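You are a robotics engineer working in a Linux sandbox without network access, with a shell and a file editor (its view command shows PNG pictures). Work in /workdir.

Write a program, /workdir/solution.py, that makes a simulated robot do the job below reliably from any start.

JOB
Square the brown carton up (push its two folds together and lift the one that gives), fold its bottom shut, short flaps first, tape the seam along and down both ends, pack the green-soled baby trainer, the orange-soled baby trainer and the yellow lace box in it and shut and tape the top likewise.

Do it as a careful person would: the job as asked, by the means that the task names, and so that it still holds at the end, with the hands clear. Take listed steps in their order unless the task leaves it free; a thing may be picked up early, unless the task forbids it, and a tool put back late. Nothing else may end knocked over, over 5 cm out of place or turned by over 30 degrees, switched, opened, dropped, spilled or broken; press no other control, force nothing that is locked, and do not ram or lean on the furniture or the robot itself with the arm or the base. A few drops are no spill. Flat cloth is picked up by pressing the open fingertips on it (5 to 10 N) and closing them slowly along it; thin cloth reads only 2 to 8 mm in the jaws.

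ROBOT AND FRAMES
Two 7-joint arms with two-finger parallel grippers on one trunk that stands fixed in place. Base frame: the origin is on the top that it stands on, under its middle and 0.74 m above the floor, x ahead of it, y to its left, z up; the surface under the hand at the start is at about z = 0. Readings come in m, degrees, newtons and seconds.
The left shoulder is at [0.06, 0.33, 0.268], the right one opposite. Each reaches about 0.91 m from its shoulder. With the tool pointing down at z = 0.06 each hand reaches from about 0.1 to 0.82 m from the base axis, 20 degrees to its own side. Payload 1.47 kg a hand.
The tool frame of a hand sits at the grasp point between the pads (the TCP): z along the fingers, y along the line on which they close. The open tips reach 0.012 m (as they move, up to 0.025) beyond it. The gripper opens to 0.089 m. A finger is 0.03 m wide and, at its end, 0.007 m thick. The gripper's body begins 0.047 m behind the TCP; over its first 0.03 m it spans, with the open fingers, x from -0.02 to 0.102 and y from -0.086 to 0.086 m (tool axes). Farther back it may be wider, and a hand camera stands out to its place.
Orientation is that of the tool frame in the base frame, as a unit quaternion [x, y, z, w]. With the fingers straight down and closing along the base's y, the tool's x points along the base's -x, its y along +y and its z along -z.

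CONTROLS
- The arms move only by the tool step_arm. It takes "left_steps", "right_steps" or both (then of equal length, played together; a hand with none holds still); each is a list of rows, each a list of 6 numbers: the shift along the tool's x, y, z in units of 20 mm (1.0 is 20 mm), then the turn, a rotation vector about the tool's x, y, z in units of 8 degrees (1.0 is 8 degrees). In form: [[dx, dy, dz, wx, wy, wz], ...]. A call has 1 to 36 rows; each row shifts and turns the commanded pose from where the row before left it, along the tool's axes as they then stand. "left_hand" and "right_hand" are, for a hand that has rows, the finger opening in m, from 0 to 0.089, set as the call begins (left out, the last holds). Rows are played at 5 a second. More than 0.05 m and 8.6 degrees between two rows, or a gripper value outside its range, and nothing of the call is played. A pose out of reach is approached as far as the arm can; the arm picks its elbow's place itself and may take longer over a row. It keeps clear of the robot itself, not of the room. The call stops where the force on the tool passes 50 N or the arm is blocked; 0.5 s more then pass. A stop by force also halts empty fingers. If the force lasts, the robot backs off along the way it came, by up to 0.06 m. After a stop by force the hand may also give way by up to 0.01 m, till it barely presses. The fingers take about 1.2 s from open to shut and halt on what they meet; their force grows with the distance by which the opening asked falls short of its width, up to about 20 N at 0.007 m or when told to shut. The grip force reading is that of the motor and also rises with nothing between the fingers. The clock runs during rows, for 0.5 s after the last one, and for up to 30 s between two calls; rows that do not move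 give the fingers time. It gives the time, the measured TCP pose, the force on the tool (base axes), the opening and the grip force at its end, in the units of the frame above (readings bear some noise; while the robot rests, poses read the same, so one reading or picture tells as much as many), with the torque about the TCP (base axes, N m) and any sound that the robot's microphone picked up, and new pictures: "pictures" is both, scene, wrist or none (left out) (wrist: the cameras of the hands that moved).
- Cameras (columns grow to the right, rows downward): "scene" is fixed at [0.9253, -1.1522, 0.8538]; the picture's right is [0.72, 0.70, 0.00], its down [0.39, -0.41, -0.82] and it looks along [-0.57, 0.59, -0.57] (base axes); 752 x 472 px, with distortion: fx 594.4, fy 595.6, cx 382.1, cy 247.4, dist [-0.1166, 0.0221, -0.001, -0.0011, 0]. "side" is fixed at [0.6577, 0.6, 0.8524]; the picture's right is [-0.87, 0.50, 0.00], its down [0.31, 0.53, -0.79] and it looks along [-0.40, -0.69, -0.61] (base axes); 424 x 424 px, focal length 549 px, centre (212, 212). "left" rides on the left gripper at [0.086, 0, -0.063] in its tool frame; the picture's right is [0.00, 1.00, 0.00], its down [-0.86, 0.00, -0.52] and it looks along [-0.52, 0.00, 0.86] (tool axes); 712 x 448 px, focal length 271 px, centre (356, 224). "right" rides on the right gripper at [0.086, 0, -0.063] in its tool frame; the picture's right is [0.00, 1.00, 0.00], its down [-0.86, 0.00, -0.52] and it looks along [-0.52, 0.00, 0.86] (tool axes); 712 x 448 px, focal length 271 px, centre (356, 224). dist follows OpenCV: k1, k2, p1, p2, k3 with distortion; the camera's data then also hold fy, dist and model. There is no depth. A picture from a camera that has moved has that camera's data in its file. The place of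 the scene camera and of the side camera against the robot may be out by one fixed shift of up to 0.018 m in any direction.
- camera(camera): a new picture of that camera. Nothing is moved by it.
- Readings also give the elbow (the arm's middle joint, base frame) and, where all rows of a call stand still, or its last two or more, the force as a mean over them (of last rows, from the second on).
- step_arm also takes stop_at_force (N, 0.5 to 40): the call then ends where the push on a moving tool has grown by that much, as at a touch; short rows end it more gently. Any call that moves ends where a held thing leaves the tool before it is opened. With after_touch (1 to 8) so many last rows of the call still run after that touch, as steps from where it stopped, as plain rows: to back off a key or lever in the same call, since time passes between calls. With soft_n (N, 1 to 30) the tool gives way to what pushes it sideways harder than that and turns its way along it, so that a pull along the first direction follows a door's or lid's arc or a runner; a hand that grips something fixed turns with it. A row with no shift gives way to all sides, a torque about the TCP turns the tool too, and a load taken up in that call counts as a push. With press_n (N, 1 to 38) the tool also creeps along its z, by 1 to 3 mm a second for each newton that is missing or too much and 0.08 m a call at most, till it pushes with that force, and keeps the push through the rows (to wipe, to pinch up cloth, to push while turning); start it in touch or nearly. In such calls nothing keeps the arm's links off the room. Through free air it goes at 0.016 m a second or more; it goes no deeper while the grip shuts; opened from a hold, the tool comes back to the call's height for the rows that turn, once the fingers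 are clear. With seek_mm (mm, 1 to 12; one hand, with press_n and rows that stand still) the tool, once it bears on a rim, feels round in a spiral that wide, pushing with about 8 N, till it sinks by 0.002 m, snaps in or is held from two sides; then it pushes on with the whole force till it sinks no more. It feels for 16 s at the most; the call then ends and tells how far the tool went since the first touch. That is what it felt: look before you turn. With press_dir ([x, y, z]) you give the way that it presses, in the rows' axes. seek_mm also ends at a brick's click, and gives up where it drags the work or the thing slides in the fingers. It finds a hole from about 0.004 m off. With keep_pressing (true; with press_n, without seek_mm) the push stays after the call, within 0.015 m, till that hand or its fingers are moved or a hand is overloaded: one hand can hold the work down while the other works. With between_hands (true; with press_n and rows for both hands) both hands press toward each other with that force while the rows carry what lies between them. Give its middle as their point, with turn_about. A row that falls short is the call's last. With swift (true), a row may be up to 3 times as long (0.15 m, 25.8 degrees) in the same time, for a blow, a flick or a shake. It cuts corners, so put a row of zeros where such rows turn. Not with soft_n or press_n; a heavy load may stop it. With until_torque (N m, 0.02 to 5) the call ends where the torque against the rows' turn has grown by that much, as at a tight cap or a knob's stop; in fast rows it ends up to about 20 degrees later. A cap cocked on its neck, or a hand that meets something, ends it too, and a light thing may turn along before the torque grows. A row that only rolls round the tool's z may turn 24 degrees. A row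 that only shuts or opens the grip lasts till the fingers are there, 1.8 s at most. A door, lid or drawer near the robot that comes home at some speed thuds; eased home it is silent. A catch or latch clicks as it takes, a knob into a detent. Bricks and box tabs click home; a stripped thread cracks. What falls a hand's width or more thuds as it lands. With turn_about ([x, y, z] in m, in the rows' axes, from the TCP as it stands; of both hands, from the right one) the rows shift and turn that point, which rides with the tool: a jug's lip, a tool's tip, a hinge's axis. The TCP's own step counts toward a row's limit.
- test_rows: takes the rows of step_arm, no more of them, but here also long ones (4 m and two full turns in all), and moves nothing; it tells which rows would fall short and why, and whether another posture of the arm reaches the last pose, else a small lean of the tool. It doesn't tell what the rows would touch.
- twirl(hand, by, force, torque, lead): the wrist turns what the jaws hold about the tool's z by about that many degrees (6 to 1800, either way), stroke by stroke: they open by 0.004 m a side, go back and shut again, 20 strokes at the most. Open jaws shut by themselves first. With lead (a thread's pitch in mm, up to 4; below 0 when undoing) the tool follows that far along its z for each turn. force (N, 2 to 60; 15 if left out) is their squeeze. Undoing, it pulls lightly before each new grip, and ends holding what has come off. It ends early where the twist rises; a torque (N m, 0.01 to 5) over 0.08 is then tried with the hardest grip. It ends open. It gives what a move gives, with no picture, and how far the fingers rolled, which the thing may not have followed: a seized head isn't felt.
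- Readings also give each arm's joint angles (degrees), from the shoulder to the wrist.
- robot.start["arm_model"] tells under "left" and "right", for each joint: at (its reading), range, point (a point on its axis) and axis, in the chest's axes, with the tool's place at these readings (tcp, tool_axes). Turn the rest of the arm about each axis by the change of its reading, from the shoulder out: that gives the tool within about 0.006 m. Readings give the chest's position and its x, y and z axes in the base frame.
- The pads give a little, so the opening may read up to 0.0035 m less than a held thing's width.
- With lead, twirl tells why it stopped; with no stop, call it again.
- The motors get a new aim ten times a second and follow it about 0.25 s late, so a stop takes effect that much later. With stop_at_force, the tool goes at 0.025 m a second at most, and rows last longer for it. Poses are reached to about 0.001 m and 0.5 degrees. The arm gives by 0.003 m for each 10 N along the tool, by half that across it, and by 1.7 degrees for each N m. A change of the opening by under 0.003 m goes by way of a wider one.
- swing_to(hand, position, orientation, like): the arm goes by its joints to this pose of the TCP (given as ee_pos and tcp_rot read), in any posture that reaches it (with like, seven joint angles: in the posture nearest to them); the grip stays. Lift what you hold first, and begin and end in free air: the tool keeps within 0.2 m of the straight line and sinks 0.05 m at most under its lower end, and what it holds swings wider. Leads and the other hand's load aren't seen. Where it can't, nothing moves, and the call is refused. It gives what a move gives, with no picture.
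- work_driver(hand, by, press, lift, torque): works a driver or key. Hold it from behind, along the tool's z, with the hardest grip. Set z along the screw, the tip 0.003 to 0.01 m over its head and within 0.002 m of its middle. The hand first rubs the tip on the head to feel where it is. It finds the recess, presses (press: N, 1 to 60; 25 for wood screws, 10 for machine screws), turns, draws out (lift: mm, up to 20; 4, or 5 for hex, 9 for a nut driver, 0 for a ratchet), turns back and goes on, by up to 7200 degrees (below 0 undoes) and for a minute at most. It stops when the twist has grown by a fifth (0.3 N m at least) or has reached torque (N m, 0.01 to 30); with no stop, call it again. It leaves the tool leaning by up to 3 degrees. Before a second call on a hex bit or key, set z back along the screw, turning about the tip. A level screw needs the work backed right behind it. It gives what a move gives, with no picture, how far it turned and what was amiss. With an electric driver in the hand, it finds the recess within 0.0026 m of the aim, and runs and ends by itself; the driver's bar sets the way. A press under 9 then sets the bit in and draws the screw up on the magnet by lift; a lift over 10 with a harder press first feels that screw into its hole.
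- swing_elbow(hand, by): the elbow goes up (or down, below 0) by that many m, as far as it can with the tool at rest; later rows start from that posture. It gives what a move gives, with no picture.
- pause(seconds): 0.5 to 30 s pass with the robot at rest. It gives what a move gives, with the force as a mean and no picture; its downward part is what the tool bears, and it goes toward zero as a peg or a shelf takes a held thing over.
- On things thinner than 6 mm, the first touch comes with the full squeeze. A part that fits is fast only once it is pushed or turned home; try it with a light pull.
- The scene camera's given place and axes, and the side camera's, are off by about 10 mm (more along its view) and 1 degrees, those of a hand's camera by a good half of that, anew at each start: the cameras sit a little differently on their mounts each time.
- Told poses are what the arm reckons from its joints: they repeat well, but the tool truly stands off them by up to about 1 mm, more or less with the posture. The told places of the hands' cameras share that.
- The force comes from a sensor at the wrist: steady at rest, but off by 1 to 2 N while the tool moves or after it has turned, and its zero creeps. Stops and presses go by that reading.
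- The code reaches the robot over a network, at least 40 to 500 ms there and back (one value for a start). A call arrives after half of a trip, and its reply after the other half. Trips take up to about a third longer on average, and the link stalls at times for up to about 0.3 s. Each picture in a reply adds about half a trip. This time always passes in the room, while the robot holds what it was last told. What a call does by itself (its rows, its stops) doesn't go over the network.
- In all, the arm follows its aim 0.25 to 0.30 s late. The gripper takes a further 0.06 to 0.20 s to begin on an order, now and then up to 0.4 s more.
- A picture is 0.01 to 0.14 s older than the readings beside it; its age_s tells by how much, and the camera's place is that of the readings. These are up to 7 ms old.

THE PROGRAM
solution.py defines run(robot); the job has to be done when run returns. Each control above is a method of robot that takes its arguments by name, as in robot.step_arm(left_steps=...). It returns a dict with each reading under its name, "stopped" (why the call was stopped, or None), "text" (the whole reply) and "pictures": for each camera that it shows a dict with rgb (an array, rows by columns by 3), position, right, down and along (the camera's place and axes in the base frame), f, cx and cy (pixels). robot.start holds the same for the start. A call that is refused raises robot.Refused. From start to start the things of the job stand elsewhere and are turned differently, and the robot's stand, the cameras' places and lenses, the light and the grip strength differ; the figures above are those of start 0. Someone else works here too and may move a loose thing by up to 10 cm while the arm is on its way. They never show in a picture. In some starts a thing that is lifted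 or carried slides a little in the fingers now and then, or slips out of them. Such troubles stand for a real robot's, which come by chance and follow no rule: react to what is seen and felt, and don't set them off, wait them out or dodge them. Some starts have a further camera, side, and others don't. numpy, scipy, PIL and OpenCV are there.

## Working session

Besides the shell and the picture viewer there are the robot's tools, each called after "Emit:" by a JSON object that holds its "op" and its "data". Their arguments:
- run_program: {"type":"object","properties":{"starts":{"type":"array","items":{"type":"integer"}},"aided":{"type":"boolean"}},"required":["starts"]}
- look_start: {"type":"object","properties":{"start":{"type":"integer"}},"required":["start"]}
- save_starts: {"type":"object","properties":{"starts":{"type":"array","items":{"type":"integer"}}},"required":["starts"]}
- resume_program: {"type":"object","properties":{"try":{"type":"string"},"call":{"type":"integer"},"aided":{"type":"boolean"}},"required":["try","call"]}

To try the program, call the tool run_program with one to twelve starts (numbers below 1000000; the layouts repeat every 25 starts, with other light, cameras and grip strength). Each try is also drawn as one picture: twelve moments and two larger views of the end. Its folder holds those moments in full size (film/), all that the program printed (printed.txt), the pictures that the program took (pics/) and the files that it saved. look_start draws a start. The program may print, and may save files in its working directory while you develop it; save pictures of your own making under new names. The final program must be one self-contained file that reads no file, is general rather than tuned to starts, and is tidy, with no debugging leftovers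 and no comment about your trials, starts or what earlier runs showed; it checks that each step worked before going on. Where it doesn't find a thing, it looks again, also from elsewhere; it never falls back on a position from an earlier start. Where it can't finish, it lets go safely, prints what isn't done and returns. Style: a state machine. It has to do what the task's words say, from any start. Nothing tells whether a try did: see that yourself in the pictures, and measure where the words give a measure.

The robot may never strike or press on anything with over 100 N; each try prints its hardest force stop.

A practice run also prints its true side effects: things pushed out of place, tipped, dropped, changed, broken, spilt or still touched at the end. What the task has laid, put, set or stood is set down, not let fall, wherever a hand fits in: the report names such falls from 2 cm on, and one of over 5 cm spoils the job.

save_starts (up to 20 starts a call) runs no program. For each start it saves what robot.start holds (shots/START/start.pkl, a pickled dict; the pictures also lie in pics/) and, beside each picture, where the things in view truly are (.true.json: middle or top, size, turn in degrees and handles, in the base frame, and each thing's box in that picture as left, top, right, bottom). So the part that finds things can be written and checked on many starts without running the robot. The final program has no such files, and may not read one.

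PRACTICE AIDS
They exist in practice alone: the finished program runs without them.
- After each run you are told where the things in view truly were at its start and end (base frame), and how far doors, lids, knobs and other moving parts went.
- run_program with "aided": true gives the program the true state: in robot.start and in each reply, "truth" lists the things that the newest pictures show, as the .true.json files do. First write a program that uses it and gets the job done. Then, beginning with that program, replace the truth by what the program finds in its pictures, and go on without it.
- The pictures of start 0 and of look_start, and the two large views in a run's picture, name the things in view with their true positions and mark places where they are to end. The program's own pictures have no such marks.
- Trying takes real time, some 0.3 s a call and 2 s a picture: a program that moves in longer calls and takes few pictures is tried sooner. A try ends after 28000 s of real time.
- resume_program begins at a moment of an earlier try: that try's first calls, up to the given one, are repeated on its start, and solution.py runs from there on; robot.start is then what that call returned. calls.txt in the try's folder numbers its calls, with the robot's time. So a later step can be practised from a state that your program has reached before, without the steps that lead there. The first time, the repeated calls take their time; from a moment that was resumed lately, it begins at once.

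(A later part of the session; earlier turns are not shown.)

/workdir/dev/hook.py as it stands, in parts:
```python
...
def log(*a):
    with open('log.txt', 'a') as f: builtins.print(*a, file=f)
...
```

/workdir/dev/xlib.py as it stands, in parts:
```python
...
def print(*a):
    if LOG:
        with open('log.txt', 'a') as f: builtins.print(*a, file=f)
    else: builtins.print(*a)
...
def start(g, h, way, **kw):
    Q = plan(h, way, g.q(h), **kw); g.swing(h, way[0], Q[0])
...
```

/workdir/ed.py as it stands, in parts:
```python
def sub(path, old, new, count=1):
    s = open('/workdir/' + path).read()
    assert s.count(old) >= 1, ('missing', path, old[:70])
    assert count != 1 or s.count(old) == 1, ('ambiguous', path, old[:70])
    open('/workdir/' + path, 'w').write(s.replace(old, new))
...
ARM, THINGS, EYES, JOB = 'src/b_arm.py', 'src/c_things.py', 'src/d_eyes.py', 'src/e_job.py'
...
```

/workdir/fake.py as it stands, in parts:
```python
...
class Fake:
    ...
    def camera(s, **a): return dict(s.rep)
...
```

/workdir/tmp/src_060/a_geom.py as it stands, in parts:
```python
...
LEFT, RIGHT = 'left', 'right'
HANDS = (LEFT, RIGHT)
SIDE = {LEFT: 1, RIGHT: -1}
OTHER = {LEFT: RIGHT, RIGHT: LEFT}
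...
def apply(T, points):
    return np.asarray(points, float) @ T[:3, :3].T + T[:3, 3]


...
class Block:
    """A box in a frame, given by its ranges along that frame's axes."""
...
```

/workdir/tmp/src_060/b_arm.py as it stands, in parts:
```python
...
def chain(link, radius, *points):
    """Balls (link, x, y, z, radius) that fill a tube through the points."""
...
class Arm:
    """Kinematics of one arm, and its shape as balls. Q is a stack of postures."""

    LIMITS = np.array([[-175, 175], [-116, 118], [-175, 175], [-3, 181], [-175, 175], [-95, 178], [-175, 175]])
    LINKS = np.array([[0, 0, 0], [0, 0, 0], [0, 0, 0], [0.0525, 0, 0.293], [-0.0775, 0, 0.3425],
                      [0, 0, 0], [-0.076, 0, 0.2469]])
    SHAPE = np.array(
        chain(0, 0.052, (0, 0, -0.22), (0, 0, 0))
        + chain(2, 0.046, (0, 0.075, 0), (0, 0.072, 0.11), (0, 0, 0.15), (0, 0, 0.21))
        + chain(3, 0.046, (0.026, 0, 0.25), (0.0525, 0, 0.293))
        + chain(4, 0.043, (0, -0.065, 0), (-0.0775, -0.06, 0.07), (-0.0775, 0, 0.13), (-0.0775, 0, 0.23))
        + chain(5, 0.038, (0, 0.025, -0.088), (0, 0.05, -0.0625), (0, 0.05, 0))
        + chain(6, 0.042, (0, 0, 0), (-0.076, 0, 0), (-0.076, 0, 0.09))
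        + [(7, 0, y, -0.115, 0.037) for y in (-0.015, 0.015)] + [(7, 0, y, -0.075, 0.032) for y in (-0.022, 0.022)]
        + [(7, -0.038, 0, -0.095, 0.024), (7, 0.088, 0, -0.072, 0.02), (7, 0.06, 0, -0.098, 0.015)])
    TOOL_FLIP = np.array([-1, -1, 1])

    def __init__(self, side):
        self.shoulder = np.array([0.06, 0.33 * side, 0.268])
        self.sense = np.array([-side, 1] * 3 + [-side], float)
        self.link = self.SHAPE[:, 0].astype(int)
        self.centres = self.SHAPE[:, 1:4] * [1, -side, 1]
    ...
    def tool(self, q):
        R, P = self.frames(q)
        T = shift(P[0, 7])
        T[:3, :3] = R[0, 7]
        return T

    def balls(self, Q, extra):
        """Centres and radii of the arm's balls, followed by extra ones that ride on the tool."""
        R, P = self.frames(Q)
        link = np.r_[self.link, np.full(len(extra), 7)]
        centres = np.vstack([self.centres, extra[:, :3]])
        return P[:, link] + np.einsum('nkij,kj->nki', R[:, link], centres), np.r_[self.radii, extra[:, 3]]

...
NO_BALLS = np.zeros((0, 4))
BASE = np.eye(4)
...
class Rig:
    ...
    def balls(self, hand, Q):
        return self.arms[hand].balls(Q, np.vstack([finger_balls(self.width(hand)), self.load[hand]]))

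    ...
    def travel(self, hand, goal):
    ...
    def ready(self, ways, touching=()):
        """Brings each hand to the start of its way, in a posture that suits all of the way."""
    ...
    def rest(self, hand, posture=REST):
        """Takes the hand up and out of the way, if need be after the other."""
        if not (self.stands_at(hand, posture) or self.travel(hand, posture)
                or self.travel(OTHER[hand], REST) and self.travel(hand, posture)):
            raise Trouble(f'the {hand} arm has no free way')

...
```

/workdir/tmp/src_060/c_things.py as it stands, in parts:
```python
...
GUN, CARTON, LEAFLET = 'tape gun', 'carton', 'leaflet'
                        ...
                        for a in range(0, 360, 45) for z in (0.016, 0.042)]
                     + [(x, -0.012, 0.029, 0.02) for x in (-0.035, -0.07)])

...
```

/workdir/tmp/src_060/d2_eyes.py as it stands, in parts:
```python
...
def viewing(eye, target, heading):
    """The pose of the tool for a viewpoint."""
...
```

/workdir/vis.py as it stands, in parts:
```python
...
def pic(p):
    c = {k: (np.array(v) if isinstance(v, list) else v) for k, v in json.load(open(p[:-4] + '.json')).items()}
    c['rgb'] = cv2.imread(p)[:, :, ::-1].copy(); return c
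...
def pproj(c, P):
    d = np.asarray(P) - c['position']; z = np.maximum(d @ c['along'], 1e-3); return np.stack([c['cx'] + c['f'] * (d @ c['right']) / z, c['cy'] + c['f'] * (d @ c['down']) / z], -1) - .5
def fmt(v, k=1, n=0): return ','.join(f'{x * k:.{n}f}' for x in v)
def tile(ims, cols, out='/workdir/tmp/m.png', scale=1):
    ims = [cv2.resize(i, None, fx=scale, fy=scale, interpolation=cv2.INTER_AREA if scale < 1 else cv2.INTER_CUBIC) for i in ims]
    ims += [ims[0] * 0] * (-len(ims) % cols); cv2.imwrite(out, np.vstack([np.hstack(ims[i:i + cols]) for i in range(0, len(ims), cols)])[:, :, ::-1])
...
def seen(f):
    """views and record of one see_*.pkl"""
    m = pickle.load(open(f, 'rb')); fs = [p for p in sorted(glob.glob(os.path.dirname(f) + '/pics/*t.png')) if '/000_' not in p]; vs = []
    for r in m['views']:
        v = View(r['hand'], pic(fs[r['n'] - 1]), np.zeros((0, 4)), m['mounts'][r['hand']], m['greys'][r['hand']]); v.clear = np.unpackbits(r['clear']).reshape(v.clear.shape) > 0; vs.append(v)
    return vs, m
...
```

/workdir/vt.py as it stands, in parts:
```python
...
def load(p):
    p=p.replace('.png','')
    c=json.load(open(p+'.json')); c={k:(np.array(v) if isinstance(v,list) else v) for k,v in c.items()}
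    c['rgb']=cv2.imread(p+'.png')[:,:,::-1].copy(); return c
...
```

View /workdir/tmp/m.png

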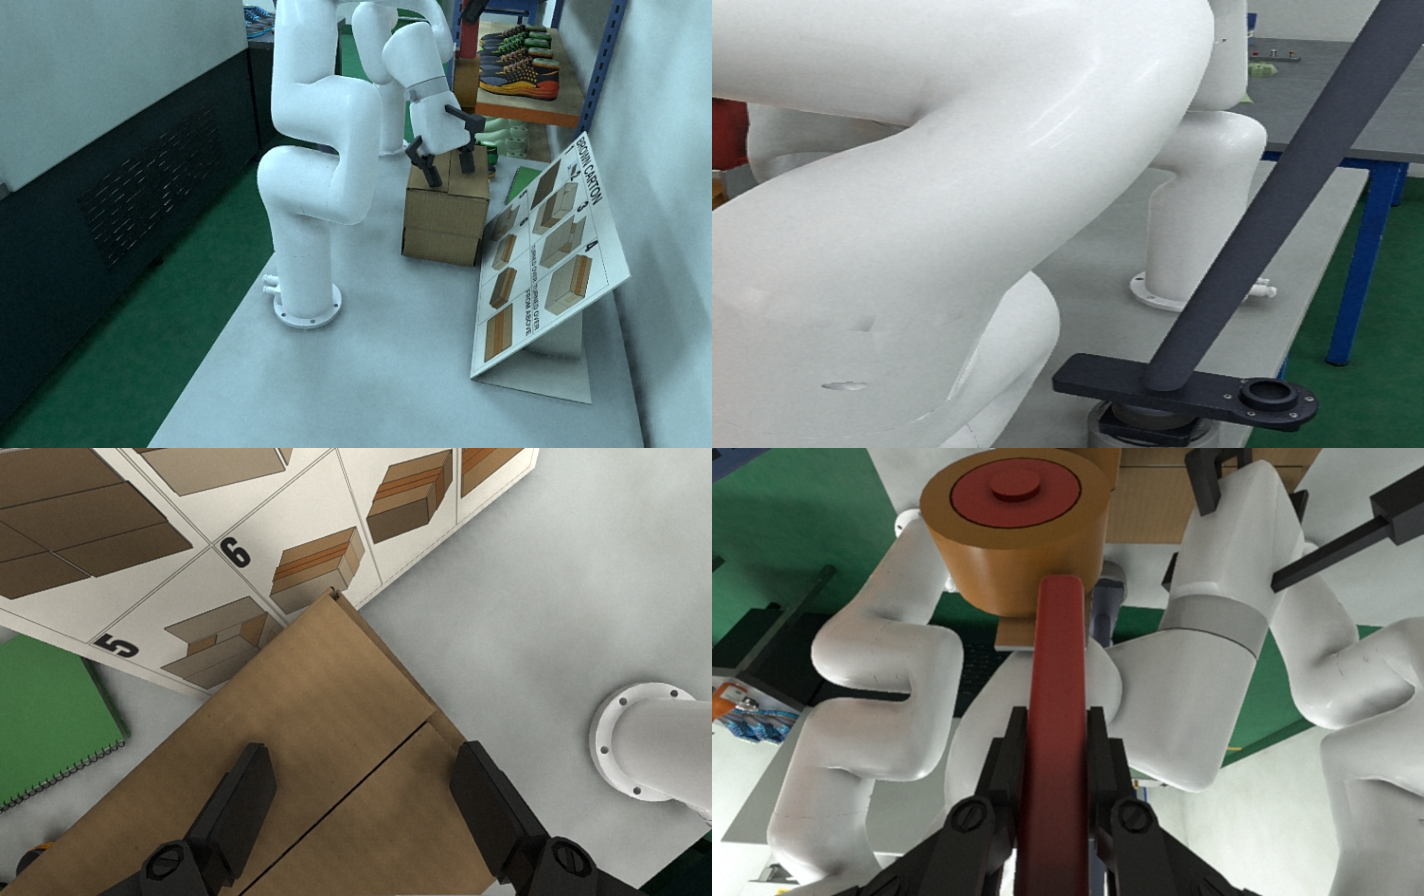

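```bash
cd /workdir && python3 - <<'EOF'
from vis import *
m=pickle.load(open('runs/060_start11/mem_0282_tape_seam.pkl','rb')); rep=m['reply']
c=pic('runs/062_start11/pics/330_right.png'); im=c['rgb'].copy()
cols={0:(255,0,0),2:(0,255,0),3:(0,0,255),4:(255,0,255),5:(255,255,0),6:(0,255,255),7:(255,128,0)}
for h in (LEFT,):
    A=Arm(SIDE[h]); C,r=A.balls(np.array(rep[h+'_joint angles']),NO_BALLS)
    for p,rr,l in zip(C[0],r,A.link):
        if l<4: continue
        u=pproj(c,p+rr*np.array([v/norm(v) for v in np.random.randn(300,3)])); cv2.polylines(im,[cv2.convexHull(u.astype(np.int32))],True,cols[l],1)
        if l in(5,6): print(l,fmt(p,1000))
T=Arm(-1).tool(np.array(rep['right_joint angles']))
for b in m['rig']['load'][RIGHT]:
    u=pproj(c,apply(T,b[:3])+b[3]*np.array([v/norm(v) for v in np.random.randn(300,3)])); cv2.polylines(im,[cv2.convexHull(u.astype(np.int32))],True,(0,0,255),1)
tile([im],1,scale=1.6)
EOF
```

```text
5 96,82,416
5 91,70,403
5 86,59,391
5 100,42,368
5 114,26,346
6 158,45,360
6 164,23,371
6 170,1,383
6 176,-21,394
6 188,-31,368
6 200,-41,343
6 213,-51,317
```

View /workdir/tmp/m.png

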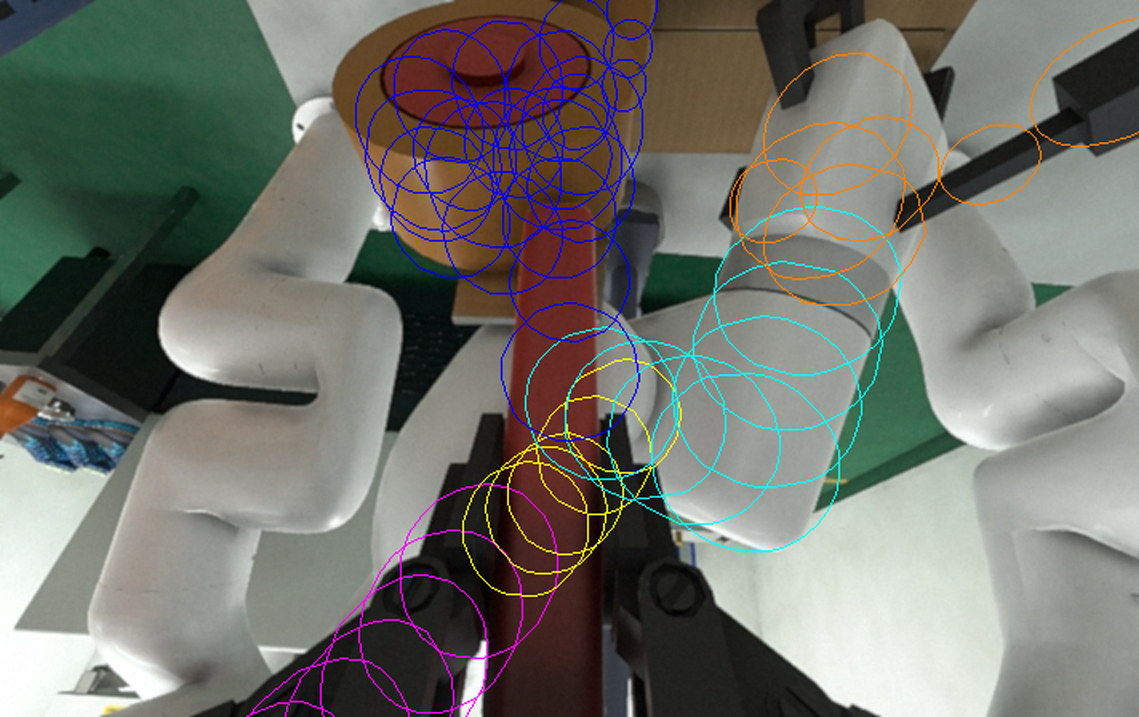

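```bash
cd /workdir && cat > tmp/ov.py <<'EOF'
from vis import *
cols={0:(255,0,0),2:(0,255,0),3:(0,0,255),4:(255,0,255),5:(255,255,0),6:(0,255,255),7:(255,128,0)}
def over(c,rep,hands=HANDS):
    im=c['rgb'].copy()
    for h in hands:
        A=Arm(SIDE[h]); C,r=A.balls(np.array(rep[h+'_joint angles']),NO_BALLS)
        for p,rr,l in zip(C[0],r,A.link):
            if (p-c['position'])@c['along']<rr+.03: continue
            u=pproj(c,p+rr*np.array([v/norm(v) for v in np.random.randn(300,3)])); cv2.polylines(im,[cv2.convexHull(u.astype(np.int32))],True,cols[l],1)
    return im
EOF
(cat tmp/ov.py; cat <<'EOF'
m=pickle.load(open('runs/060_start11/mem_0282_tape_seam.pkl','rb')); rep=m['reply']
ims=[over(pic('runs/062_start11/pics/330_right.png'),rep,[LEFT])]
for f,st in (('see_0243_htape','mem_0243_tape_first_end'),):
    vs,_=seen(f'runs/060_start11/{f}.pkl'); 
for s in (0,17,3):
    r=pickle.load(open(f'shots/{s}/start.pkl','rb'))
    c=r['pictures']['scene']; c={k:np.array(v) for k,v in c.items()}
    ims.append(cv2.resize(over(c,r),(712,448)))
tile(ims,2)
EOF
) | python3 -
```

```text
(no output)
```

View /workdir/tmp/m.png

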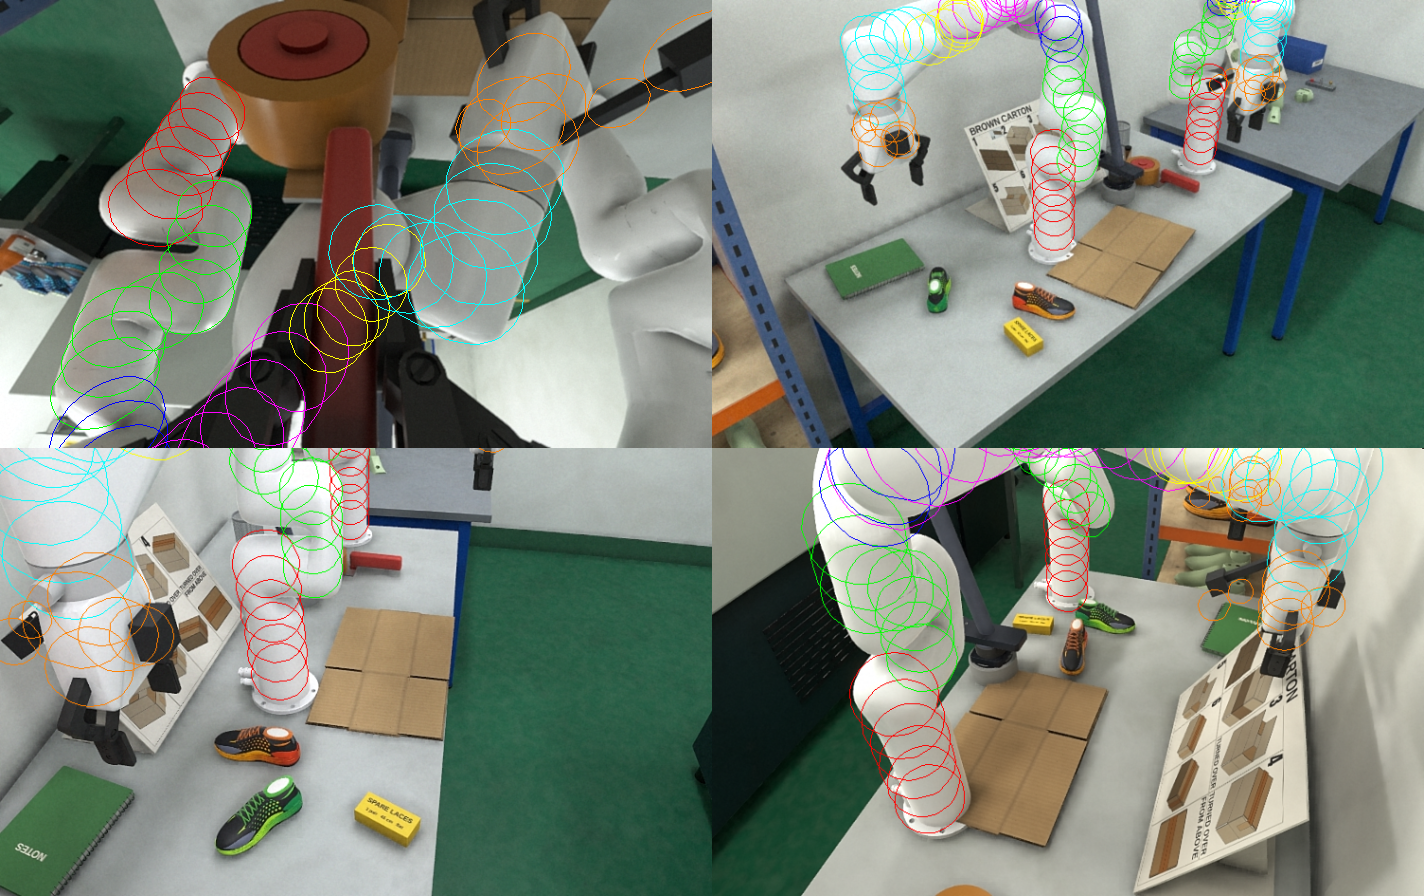

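```bash
cd /workdir && cat > dev/x3.py <<'EOF'
VERBOSE=0
def main(job):
    rig=job.rig; out=[]
    rig.obstacles[LEAFLET] = [Block(BASE, (0.15, 1), (-1, 1), (0, 0.28))]
    for h in HANDS:
        o=OTHER[h]; s=SIDE[h]
        rig.rest(h); rig.rest(o)
        for eye,hd in (((.42,-.08*s,.62),90*s),):
            T=viewing(eye,(.15,.33*s,.5),hd)
            try: rig.ready({o:[T]})
            except Trouble as e: log('EXC',e); continue
            for q in ([0,-30,0,100,0,60,0],[0,-30,0,100,90,60,0],[0,-30,0,100,-90,60,0],[0,-30,-70*s,100,0,60,0]):
                if not rig.travel(h,np.array(q,float)): log('no',q); continue
                r=rig.robot.camera(camera=o); out.append((h,r['pictures'][o],{k:v for k,v in rig.reply.items() if 'joint' in k}))
    pickle.dump(out,open('out.pkl','wb'))
EOF
./mk judge x3
```

```text
(no output)
```

Emit:
{"op": "run_program", "data": {"starts": [3], "aided": true}}

```text
start 3: the program ran to its end; ended at 31 s after 17 calls; force stops 1, the hardest at 54 N; side effects: none; picture: runs/063_start3/film.png
truly, at the start (base frame, m): green-soled baby trainer middle [0.179, 0.233, 0.029], turned -94.0 degrees; brown carton inside top [0.086, -0.095, 0.079], turned -90.0 degrees; orange-soled baby trainer middle [0.146, 0.099, 0.029], turned -170.0 degrees; yellow lace box middle [0.022, 0.17, 0.013], turned 8.0 degrees; leaflet middle [0.485, -0.17, 0.133], turned -90.0 degrees; notebook middle [0.501, 0.295, 0.007], turned -10.0 degrees; brown carton front top flap middle [0.21, -0.095, 0.002], turned to 0.0 degrees (shut 90.0, open 0.0); brown carton left top flap middle [0.206, -0.06, 0.008], turned to 0.0 degrees (shut 90.0, open 0.0); brown carton back top flap middle [0.21, -0.245, 0.011], turned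 to 0.0 degrees (shut 90.0, open 0.0); brown carton right top flap middle [0.206, -0.28, 0.004], turned to -0.0 degrees (shut 90.0, open 0.0)
truly, at the end (base frame, m): green-soled baby trainer middle [0.179, 0.233, 0.029], turned -94.0 degrees; brown carton inside top [0.086, -0.095, 0.079], turned -90.0 degrees; orange-soled baby trainer middle [0.146, 0.099, 0.029], turned -170.0 degrees; yellow lace box middle [0.022, 0.17, 0.013], turned 8.0 degrees; leaflet middle [0.485, -0.17, 0.133], turned -90.0 degrees; brown carton right top flap middle [0.206, -0.28, 0.004], turned to -0.0 degrees (shut 90.0, open 0.0); brown carton back top flap middle [0.21, -0.245, 0.011], turned to 0.0 degrees (shut 90.0, open 0.0); red tape gun middle [0.16, -0.526, 0.029], turned 10.0 degrees; brown carton right wall middle [0.126, -0.28, 0.004], turned to 2.0 degrees (shut 90.0, open 0.0); brown carton back wall middle [0.126, -0.245, 0.011], turned to 178.0 degrees (shut 90.0, open 0.0)
truly, parts that move: brown carton front top flap turns from 90 (shut) to 0 (open) degrees: 0 at the start, 0 to 0 on the way, 0 at the end; brown carton left top flap turns from 90 (shut) to 0 (open) degrees: 0 at the start, 0 to 0 on the way, 0 at the end; brown carton back top flap turns from 90 (shut) to 0 (open) degrees: 0 at the start, 0 to 0 on the way, 0 at the end; brown carton right top flap turns from 90 (shut) to 0 (open) degrees: -0 at the start, -0 to -0 on the way, -0 at the end; brown carton right wall turns from 90 (shut) to 0 (open) degrees: 2 at the start, 2 to 2 on the way, 2 at the end; brown carton back wall turns from 90 (shut) to 0 (open) degrees: 178 at the start, 178 to 178 on the way, 178 at the end
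```

```bash
cd /workdir && cat runs/063_start3/log.txt | cut -c1-300; cat runs/063_start3/calls.txt | tail -20; ls runs/063_start3 runs/063_start3/pics
```

```text
  17 sw l 172,855,474 F -1,1,2 w89 |  stopped (left hand): the force on the tool passed its limit at 54 N (the readings are from after the stop); the commanded pose is  off -3,-63,-52,111,-31,79,-27 got 0,-31,-70,98,3,61,-1 from 1,-30,-71,97,3,61,0
EXC Trouble('the left arm was stopped on its way') [('swing', "raise Trouble(f'the {hand} arm was stopped on its way')")]
1 4.0 s swing_to
2 7.7 s swing_to
3 10.1 s swing_to
4 11.5 s swing_to
5 11.6 s camera
6 14.2 s swing_to
7 14.3 s camera
8 16.7 s swing_to
9 19.0 s swing_to
10 20.4 s swing_to
11 20.4 s camera
12 23.0 s swing_to
13 24.2 s swing_to
14 26.5 s swing_to
15 26.6 s camera
16 29.8 s swing_to
17 31.3 s swing_to
runs/063_start3:
calls.txt
film
film.png
log.txt
pics
printed.txt
solution.py

runs/063_start3/pics:
000_left.json
000_left.png
000_right.json
000_right.png
000_scene.json
000_scene.png
000_side.json
000_side.png
006_right.json
006_right.png
009_right.json
009_right.png
014_right.json
014_right.png
019_right.json
019_right.png
```

View /workdir/runs/063_start3/film.png

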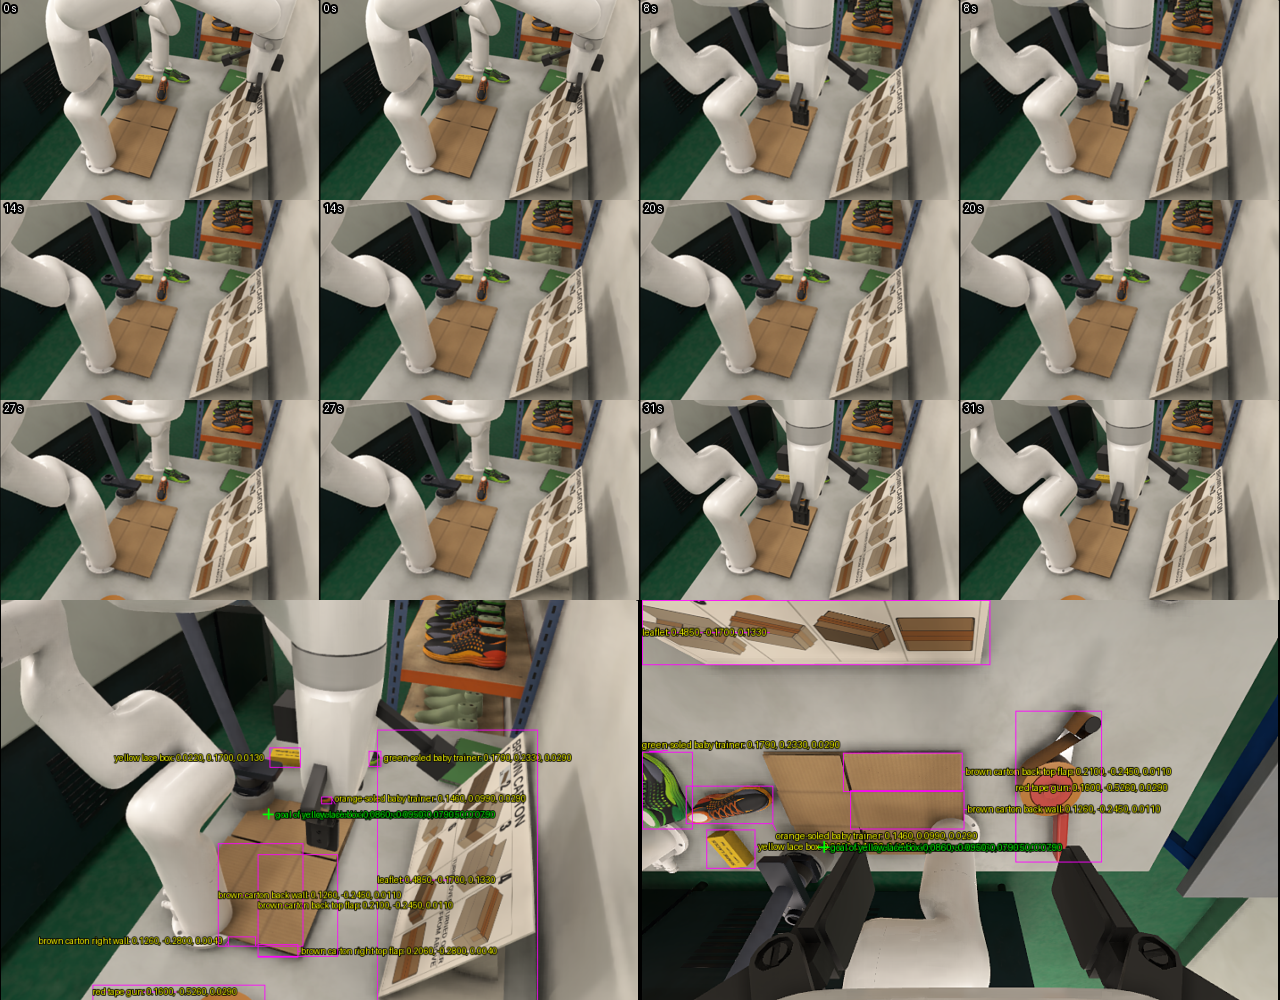

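```bash
cd /workdir && (cat tmp/ov.py; cat <<'EOF'
ims=[]
for n,q in zip((6,9,14,19),([0,-30,0,100,0,60,0],[0,-30,0,100,90,60,0],[0,-30,0,100,-90,60,0],[0,-30,-70,100,0,60,0])):
    ims.append(over(pic(f'runs/063_start3/pics/{n:03d}_right.png'),{'left_joint angles':q},[LEFT]))
tile(ims,2)
EOF
) | python3 -
```

```text
(no output)
```

View /workdir/tmp/m.png

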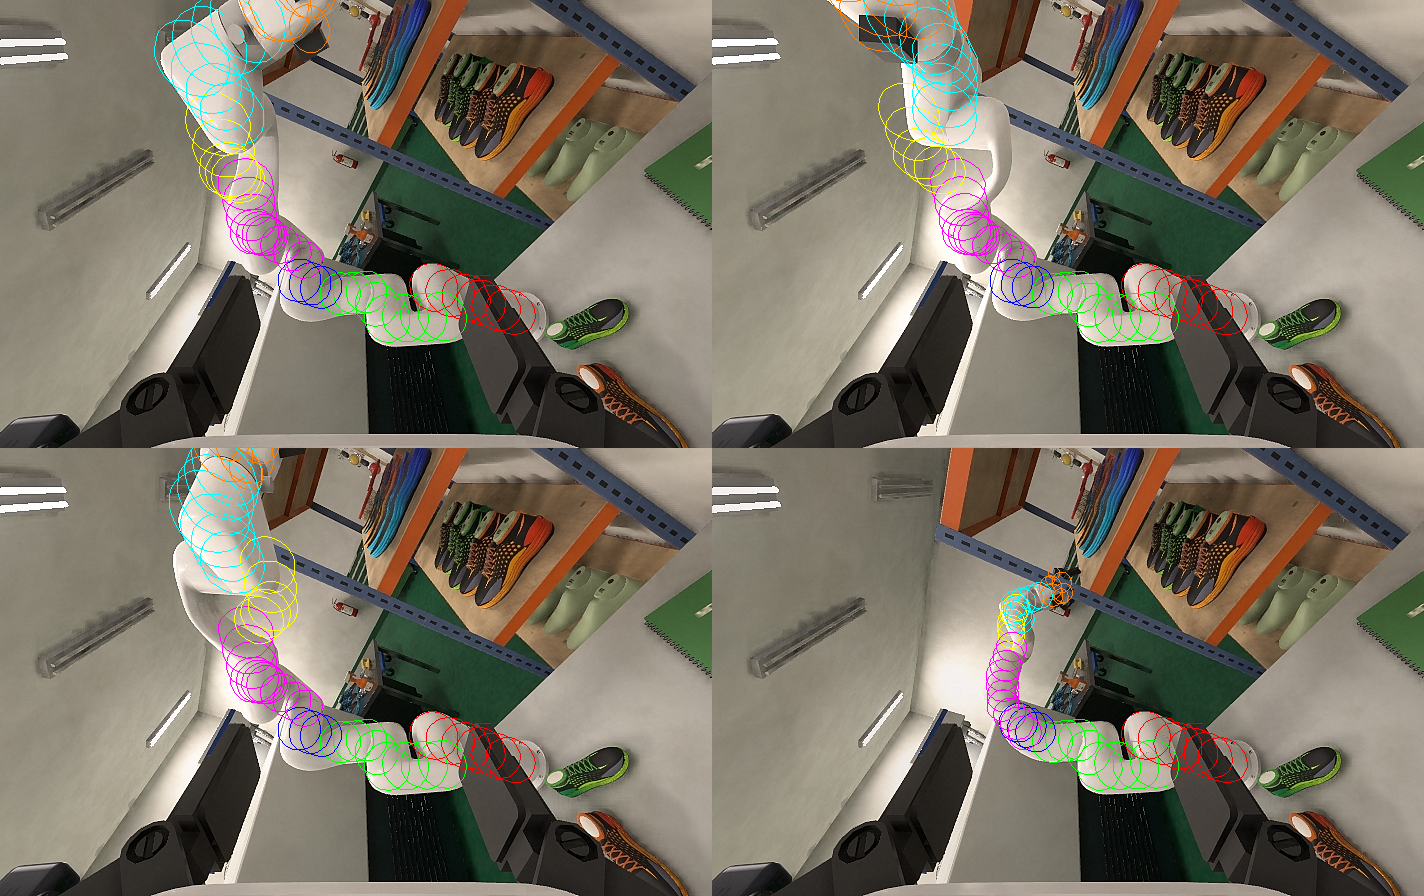

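```bash
cd /workdir && cat > dev/x3.py <<'EOF'
VERBOSE=0
def main(job):
    rig=job.rig; out=[]
    rig.obstacles[LEAFLET] = [Block(BASE, (0.15, 1), (-1, 1), (0, 0.28))]
    for h in HANDS:
        o=OTHER[h]; s=SIDE[h]
        rig.rest(h); rig.rest(o)
        T=viewing((.4,-.12*s,.66),(.1,.33*s,.62),90*s)
        try: rig.ready({o:[T]})
        except Trouble as e: log('EXC',e); continue
        for q in ([0,-30,0,100,0,60,0],[0,-30,0,100,90,60,0],[50,-30,0,70,0,0,0],[50,-15,0,30,0,0,0],[50,-15,-90,30,0,0,0]):
            if not rig.travel(h,np.array(q,float)): log('no',q); continue
            r=rig.robot.camera(camera=o); out.append((h,r['pictures'][o],{k:v for k,v in rig.reply.items() if 'joint' in k}))
            pickle.dump(out,open('out.pkl','wb'))
EOF
./mk judge x3; python3 - <<'EOF'
from vis import *
for q in ([0,-30,0,100,0,60,0],[50,-30,0,70,0,0,0],[50,-15,0,30,0,0,0],[50,-15,-90,30,0,0,0]):
    print([fmt(Arm(s).tool(np.array(q,float))[:3,3],1000) for s in (1,-1)])
EOF
```

```text
['492,330,637', '492,-330,637']
['163,207,1098', '163,-207,1098']
['47,346,1174', '47,-346,1174']
['78,642,1118', '78,-642,1118']
```

```bash
cd /workdir && sed -i 's/\[50,-30,0,70,0,0,0\],\[50,-15,0,30,0,0,0\],\[50,-15,-90,30,0,0,0\]/[50,-20,0,60,0,0,0],[50,-10,0,30,0,0,0],[50,-10,0,30,90,0,0]/' dev/x3.py && ./mk judge x3
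```

```text
(no output)
```

Emit:
{"op": "run_program", "data": {"starts": [3], "aided": true}}

```text
start 3: the program ran to its end; ended at 41 s after 27 calls; force stops 0; side effects: none; picture: runs/064_start3/film.png
truly, at the start (base frame, m): green-soled baby trainer middle [0.179, 0.233, 0.029], turned -94.0 degrees; brown carton inside top [0.086, -0.095, 0.079], turned -90.0 degrees; orange-soled baby trainer middle [0.146, 0.099, 0.029], turned -170.0 degrees; yellow lace box middle [0.022, 0.17, 0.013], turned 8.0 degrees; leaflet middle [0.485, -0.17, 0.133], turned -90.0 degrees; notebook middle [0.501, 0.295, 0.007], turned -10.0 degrees; brown carton front top flap middle [0.21, -0.095, 0.002], turned to 0.0 degrees (shut 90.0, open 0.0); brown carton left top flap middle [0.206, -0.06, 0.008], turned to 0.0 degrees (shut 90.0, open 0.0); brown carton back top flap middle [0.21, -0.245, 0.011], turned to 0.0 degrees (shut 90.0, open 0.0); brown carton right top flap middle [0.206, -0.28, 0.004], turned to -0.0 degrees (shut 90.0, open 0.0)
truly, at the end (base frame, m): green-soled baby trainer middle [0.179, 0.233, 0.029], turned -94.0 degrees; brown carton inside top [0.086, -0.095, 0.079], turned -90.0 degrees; orange-soled baby trainer middle [0.146, 0.099, 0.029], turned -170.0 degrees; yellow lace box middle [0.022, 0.17, 0.013], turned 8.0 degrees
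truly, parts that move: brown carton front top flap turns from 90 (shut) to 0 (open) degrees: 0 at the start, 0 to 0 on the way, 0 at the end; brown carton left top flap turns from 90 (shut) to 0 (open) degrees: 0 at the start, 0 to 0 on the way, 0 at the end; brown carton back top flap turns from 90 (shut) to 0 (open) degrees: 0 at the start, 0 to 0 on the way, 0 at the end; brown carton right top flap turns from 90 (shut) to 0 (open) degrees: -0 at the start, -0 to -0 on the way, -0 at the end; brown carton right wall turns from 90 (shut) to 0 (open) degrees: 2 at the start, 2 to 2 on the way, 2 at the end; brown carton back wall turns from 90 (shut) to 0 (open) degrees: 178 at the start, 178 to 178 on the way, 178 at the end
```

```bash
cd /workdir && (cat tmp/ov.py; cat <<'EOF'
out=pickle.load(open('runs/064_start3/out.pkl','rb')); ims=[]
for h,c,rep in out:
    c={k:np.array(v) for k,v in c.items()}
    ims.append(cv2.resize(over(c,rep,[h])[100:400,120:590],None,fx=1.0,fy=1.0))
tile([ims[i] for i in (1,3,4,6,8,9)],3)
EOF
) | python3 -
```

```text
(no output)
```

View /workdir/tmp/m.png

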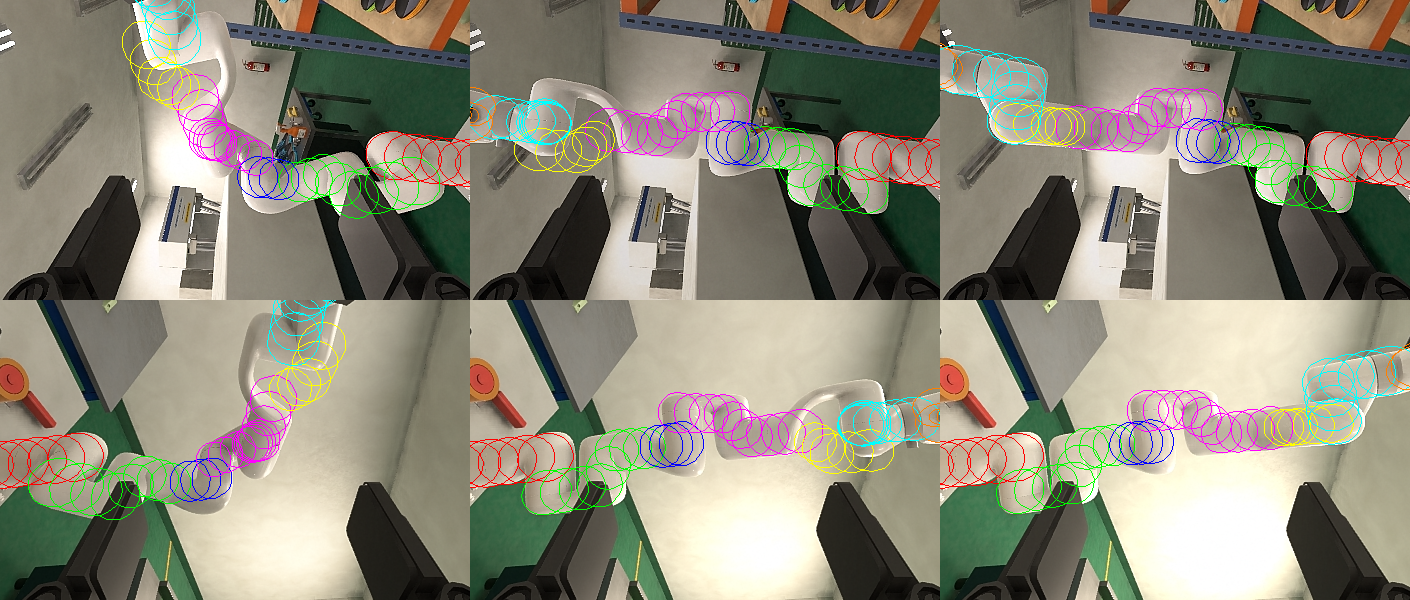

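```bash
cd /workdir && python3 - <<'EOF'
from ed import *
sub(ARM,"""        + chain(3, 0.046, (0.026, 0, 0.25), (0.0525, 0, 0.293))
        + chain(4, 0.043, (0, -0.065, 0), (-0.0775, -0.06, 0.07), (-0.0775, 0, 0.13), (-0.0775, 0, 0.23))
        + chain(5, 0.038, (0, 0.025, -0.088), (0, 0.05, -0.0625), (0, 0.05, 0))
        + chain(6, 0.042, (0, 0, 0), (-0.076, 0, 0), (-0.076, 0, 0.09))
""","""        + chain(3, 0.046, (0.026, 0, 0.25), (0.0525, 0.022, 0.293))
        + chain(4, 0.043, (0, -0.065, 0), (-0.0775, -0.06, 0.08), (-0.0775, 0.014, 0.11), (-0.0775, 0, 0.23))
        + chain(5, 0.032, (0, -0.035, -0.105), (0, -0.06, -0.055))
        + chain(6, 0.042, (0, -0.054, 0), (0, 0.02, 0), (-0.076, 0, 0), (-0.076, 0, 0.09))
""")
EOF
(cat tmp/ov.py; cat <<'EOF'
out=pickle.load(open('runs/064_start3/out.pkl','rb')); ims=[]
for i in (3,8,9):
    h,c,rep=out[i]
    c={k:np.array(v) for k,v in c.items()}; c['rgb']=cv2.resize(c['rgb'],None,fx=3,fy=3,interpolation=cv2.INTER_CUBIC); c['f']=c['f']*3; c['cx']=c['cx']*3; c['cy']=c['cy']*3
    x=200 if i<5 else 480
    ims.append(over(c,rep,[h])[460:960,x:x+1450])
tile(ims,1,scale=.8); print(len(Arm.SHAPE))
EOF
) | python3 -
```

```text
47
```

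View /workdir/tmp/m.png

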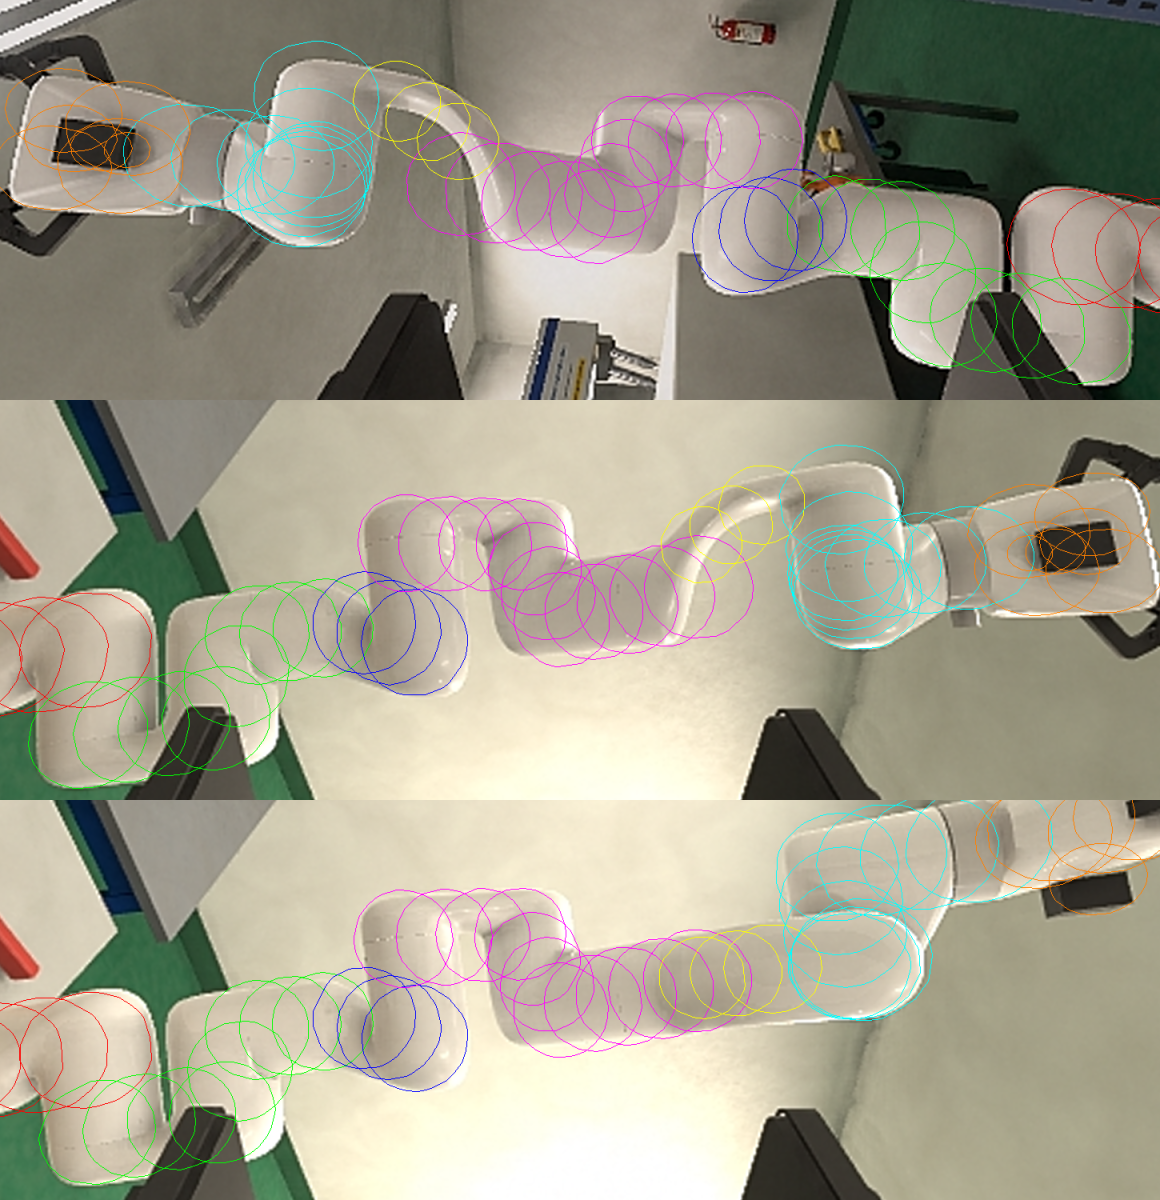

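```bash
cd /workdir && python3 - <<'EOF'
from ed import *
sub(ARM,"(0, -0.054, 0), (0, 0.02, 0)","(0, -0.047, 0), (0, 0.02, 0)")
sub(THINGS,"""                     + [(x, -0.012, 0.029, 0.02) for x in (-0.035, -0.07)])""","""                     + [(x, -0.012, 0.029, 0.02) for x in (-0.035, -0.07)] + [(-0.015, y, 0.008, 0.015) for y in (-0.012, 0.01)])""")
EOF
cat tmp/all.py tmp/hf.py par; S="[6,13]" UNTIL=done T=560 ./par tmp/all.py | sed 's/# /\n#/g' | cut -c1-200
```

```text
exec(open('fake.py').read())
P=int(os.environ['P']); UNTIL=os.environ.get('UNTIL','square_up'); S=eval(os.environ.get('S','[s for s in range(25) if s not in (0,17)]'))
for s in S[P::2]:
    t=time.time(); job=fresh(s); print('#',s,end=' ',flush=True); ok=go(job,UNTIL)
    if ok and UNTIL=='square_up':
        job.eyes.expect(UPRIGHT,(0,0),STANDING_SPOT); job.state='pack'; ok=go(job,'fold_short_flaps')
    print('ok' if ok else 'FAIL',f'{time.time()-t:.0f}s {SPY.r.swings}',flush=True,end=' ')
exec(open('fake.py').read())
P=int(os.environ['P'])
job=recall('059_start8','hold_flaps',1); rig=job.rig; rig.grip({LEFT:0}); arm=rig.arms[LEFT]
cases=[(on_table(*C),HEIGHT[st]) for st in (UPRIGHT,INVERTED) for C in ((.282,-.028,3.5),(.262,-.042,-3.5))]
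def r0(c):
    w=fill_in(Seam(*c).rehearsal(),.03,8)[RIGHT]; o=[]
    for st,Q in rig.tracks(RIGHT,w,False):
        a,b=(d.min() for d in rig.clearance(RIGHT,Q,[CARTON])); o.append((st+shortfall(a,.072,.006)+shortfall(b,.025,.007),tuple(Q[0])))
    o=sorted(k for k in o if abs(k[1][0])<60); return np.array(o[0][1])
R0=[r0(c) for c in cases]
def ev(p,verbose=False):
    ax,ay,az,ah,ap,hy,hh,hp,sp,cy,sy,cl=p; tot=[]
    for (C,top),r0 in zip(cases,R0):
        s=Seam(C,top); s.aside=s.holder(0,0,0,ah,ap); s.aside[:3,3]=ax,ay,az; s.crossing[1]=s.roller(cy,.085,cl)
        above,holding,off,s.steadying=s.holder(.075,hy,0,hh,hp),s.holder(0,hy,0,hh,hp),s.holder(.04,hy,0,hh,hp),s.holder(0,sy,0,hh,sp)
        stages = [(raised(s.aside, 0.09), s.crossing[:1]), (s.aside, s.crossing), (above, s.crossing[1:] + s.coming),
                  (holding, [s.coming[1],s.first_end[0],s.first_end[-1], s.first_edge, s.along[1]]), (off, s.along[1:2]),
                  (s.aside, [s.along[1], s.along[-1], s.last_edge[-1]]), (s.steadying, [s.last_edge[-1], s.last_end[-1]])]
        w=fill_in({LEFT: [left for left, rights in stages for _ in rights], RIGHT: [T for _, rights in stages for T in rights]},.04,12); QR=rig.arms[RIGHT].follow(r0,w[RIGHT])[0][0]; bR=rig.balls(RIGHT,QR)
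        st=arm.postures(w[LEFT][0]); st=st[(st[:,5]>0)&(st[:,1]<0)&(np.abs(st[:,2])<100)]
        if not len(st): return 99
        Q,miss=arm.follow(st,w[LEFT]); best=(99,)
        for q,m in zip(Q,miss):
            c=shortfall(arm.spare_travel(q).min(),22,6)+(np.abs(np.diff(q,axis=0)).max()/25)**2+1000*(m>.01)
            if c>min(best[0],10): continue
            bL=rig.balls(LEFT,q); g=ball_gap(*bL,*bR); mu=g.min(); n=len(arm.link); k=np.count_nonzero(arm.link<=5); g2=ball_gap(bL[0][:,:k],bL[1][:k],bR[0][:,:n],bR[1][:n]); m2=g2.min()
            c+=shortfall(mu,.06,.011)+shortfall(m2,.075,.011)
            if c>best[0]: continue
            cl_=rig.clearance(LEFT,q,[CARTON]); o,r=(d.min() for d in cl_); c+=shortfall(o,.072,.006)+shortfall(r,.03,.007)
            if c<best[0]: best=(c,mu*1e3,g.argmin(),m2*1e3,g2.argmin(),o*1e3,r*1e3,cl_[0].argmin(),cl_[1].argmin(),*q[0])
        tot.append(best[0])
        if verbose: print('   ',fmt(best[:9]),' ',fmt(best[9:]))
    return np.mean(tot)
p=np.array([.13,-.05,.23,-100,25,-.06,-38,30,20,.11,-.035,5]) if P==0 else np.array([.135,-.08,.22,-85,15,-.06,-40,30,25,.11,-.035,5])
lo=np.array([.11,-.15,.2,-120,-20,-.062,-60,15,0,.06,-.045,3]); hi=np.array([.165,0,.27,-20,45,-.03,-38,50,50,.156,0,15]); sg=(hi-lo)*.1; p=np.clip(p,lo,hi)
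b=ev(p,True); t=time.time(); rng=np.random.default_rng(P); n=0
while time.time()-t<400:
    q=np.clip(p+rng.normal(0,1,12)*sg*(rng.random(12)<.35),lo,hi); c=ev(q); n+=1
    if c<b: p,b=q,c
print(n,b,p); ev(p,True)
#!/bin/bash
cd /workdir; export OMP_NUM_THREADS=1 OPENBLAS_NUM_THREADS=1; for p in 0 1; do cat "$@" | P=$p timeout ${T:-550} python3 -u - > tmp/o$p 2>&1 & done; wait; cat tmp/o0 tmp/o1

#6 gLp30l-20DRAG>24,26,94 gLp30>31,37,180 oLp-30>31,29,0 lRp-15l0DRAG>11,18,-134 lRp-15>31,21,-180     plan take_gun 4.6 mut 272 | r -65,-97,-101,168,-44,82,-80 o/r 75,21 lim 13
    plan between_hands 6.0 mut 177 | l 34,-38,2,150,15,64,120 o/r 98,55 lim 22 | r -9,-51,25,153,32,80,90 o/r 71,9 lim 19
    plan between_hands 6.8 mut 177 | l 36,-35,-1,150,13,62,120 o/r 100,66 lim 23 | r -9,-48,25,152,31,77,90 o/r 74,7 lim 20
lLp-8oLp-18gLp20   !! fold_last_flap:629 r own 77 room 132 mut 64 lim 3 q 112,-95,-40,164,-56,82,-172
    plan take_gun 4.6 mut 272 | r -65,-97,-101,168,-44,82,-80 o/r 75,21 lim 13
ok 73s 133 
#13 oRp-15>31,33,0 gRp-0>31,25,180 lRp-30>32,17,-180 lLp-8oLp-18gLp20   !! fold_last_flap:629 r own 77 room 132 mut 64 lim 3 q 112,-95,-40,164,-56,82,-172
ok 27s 131 
```

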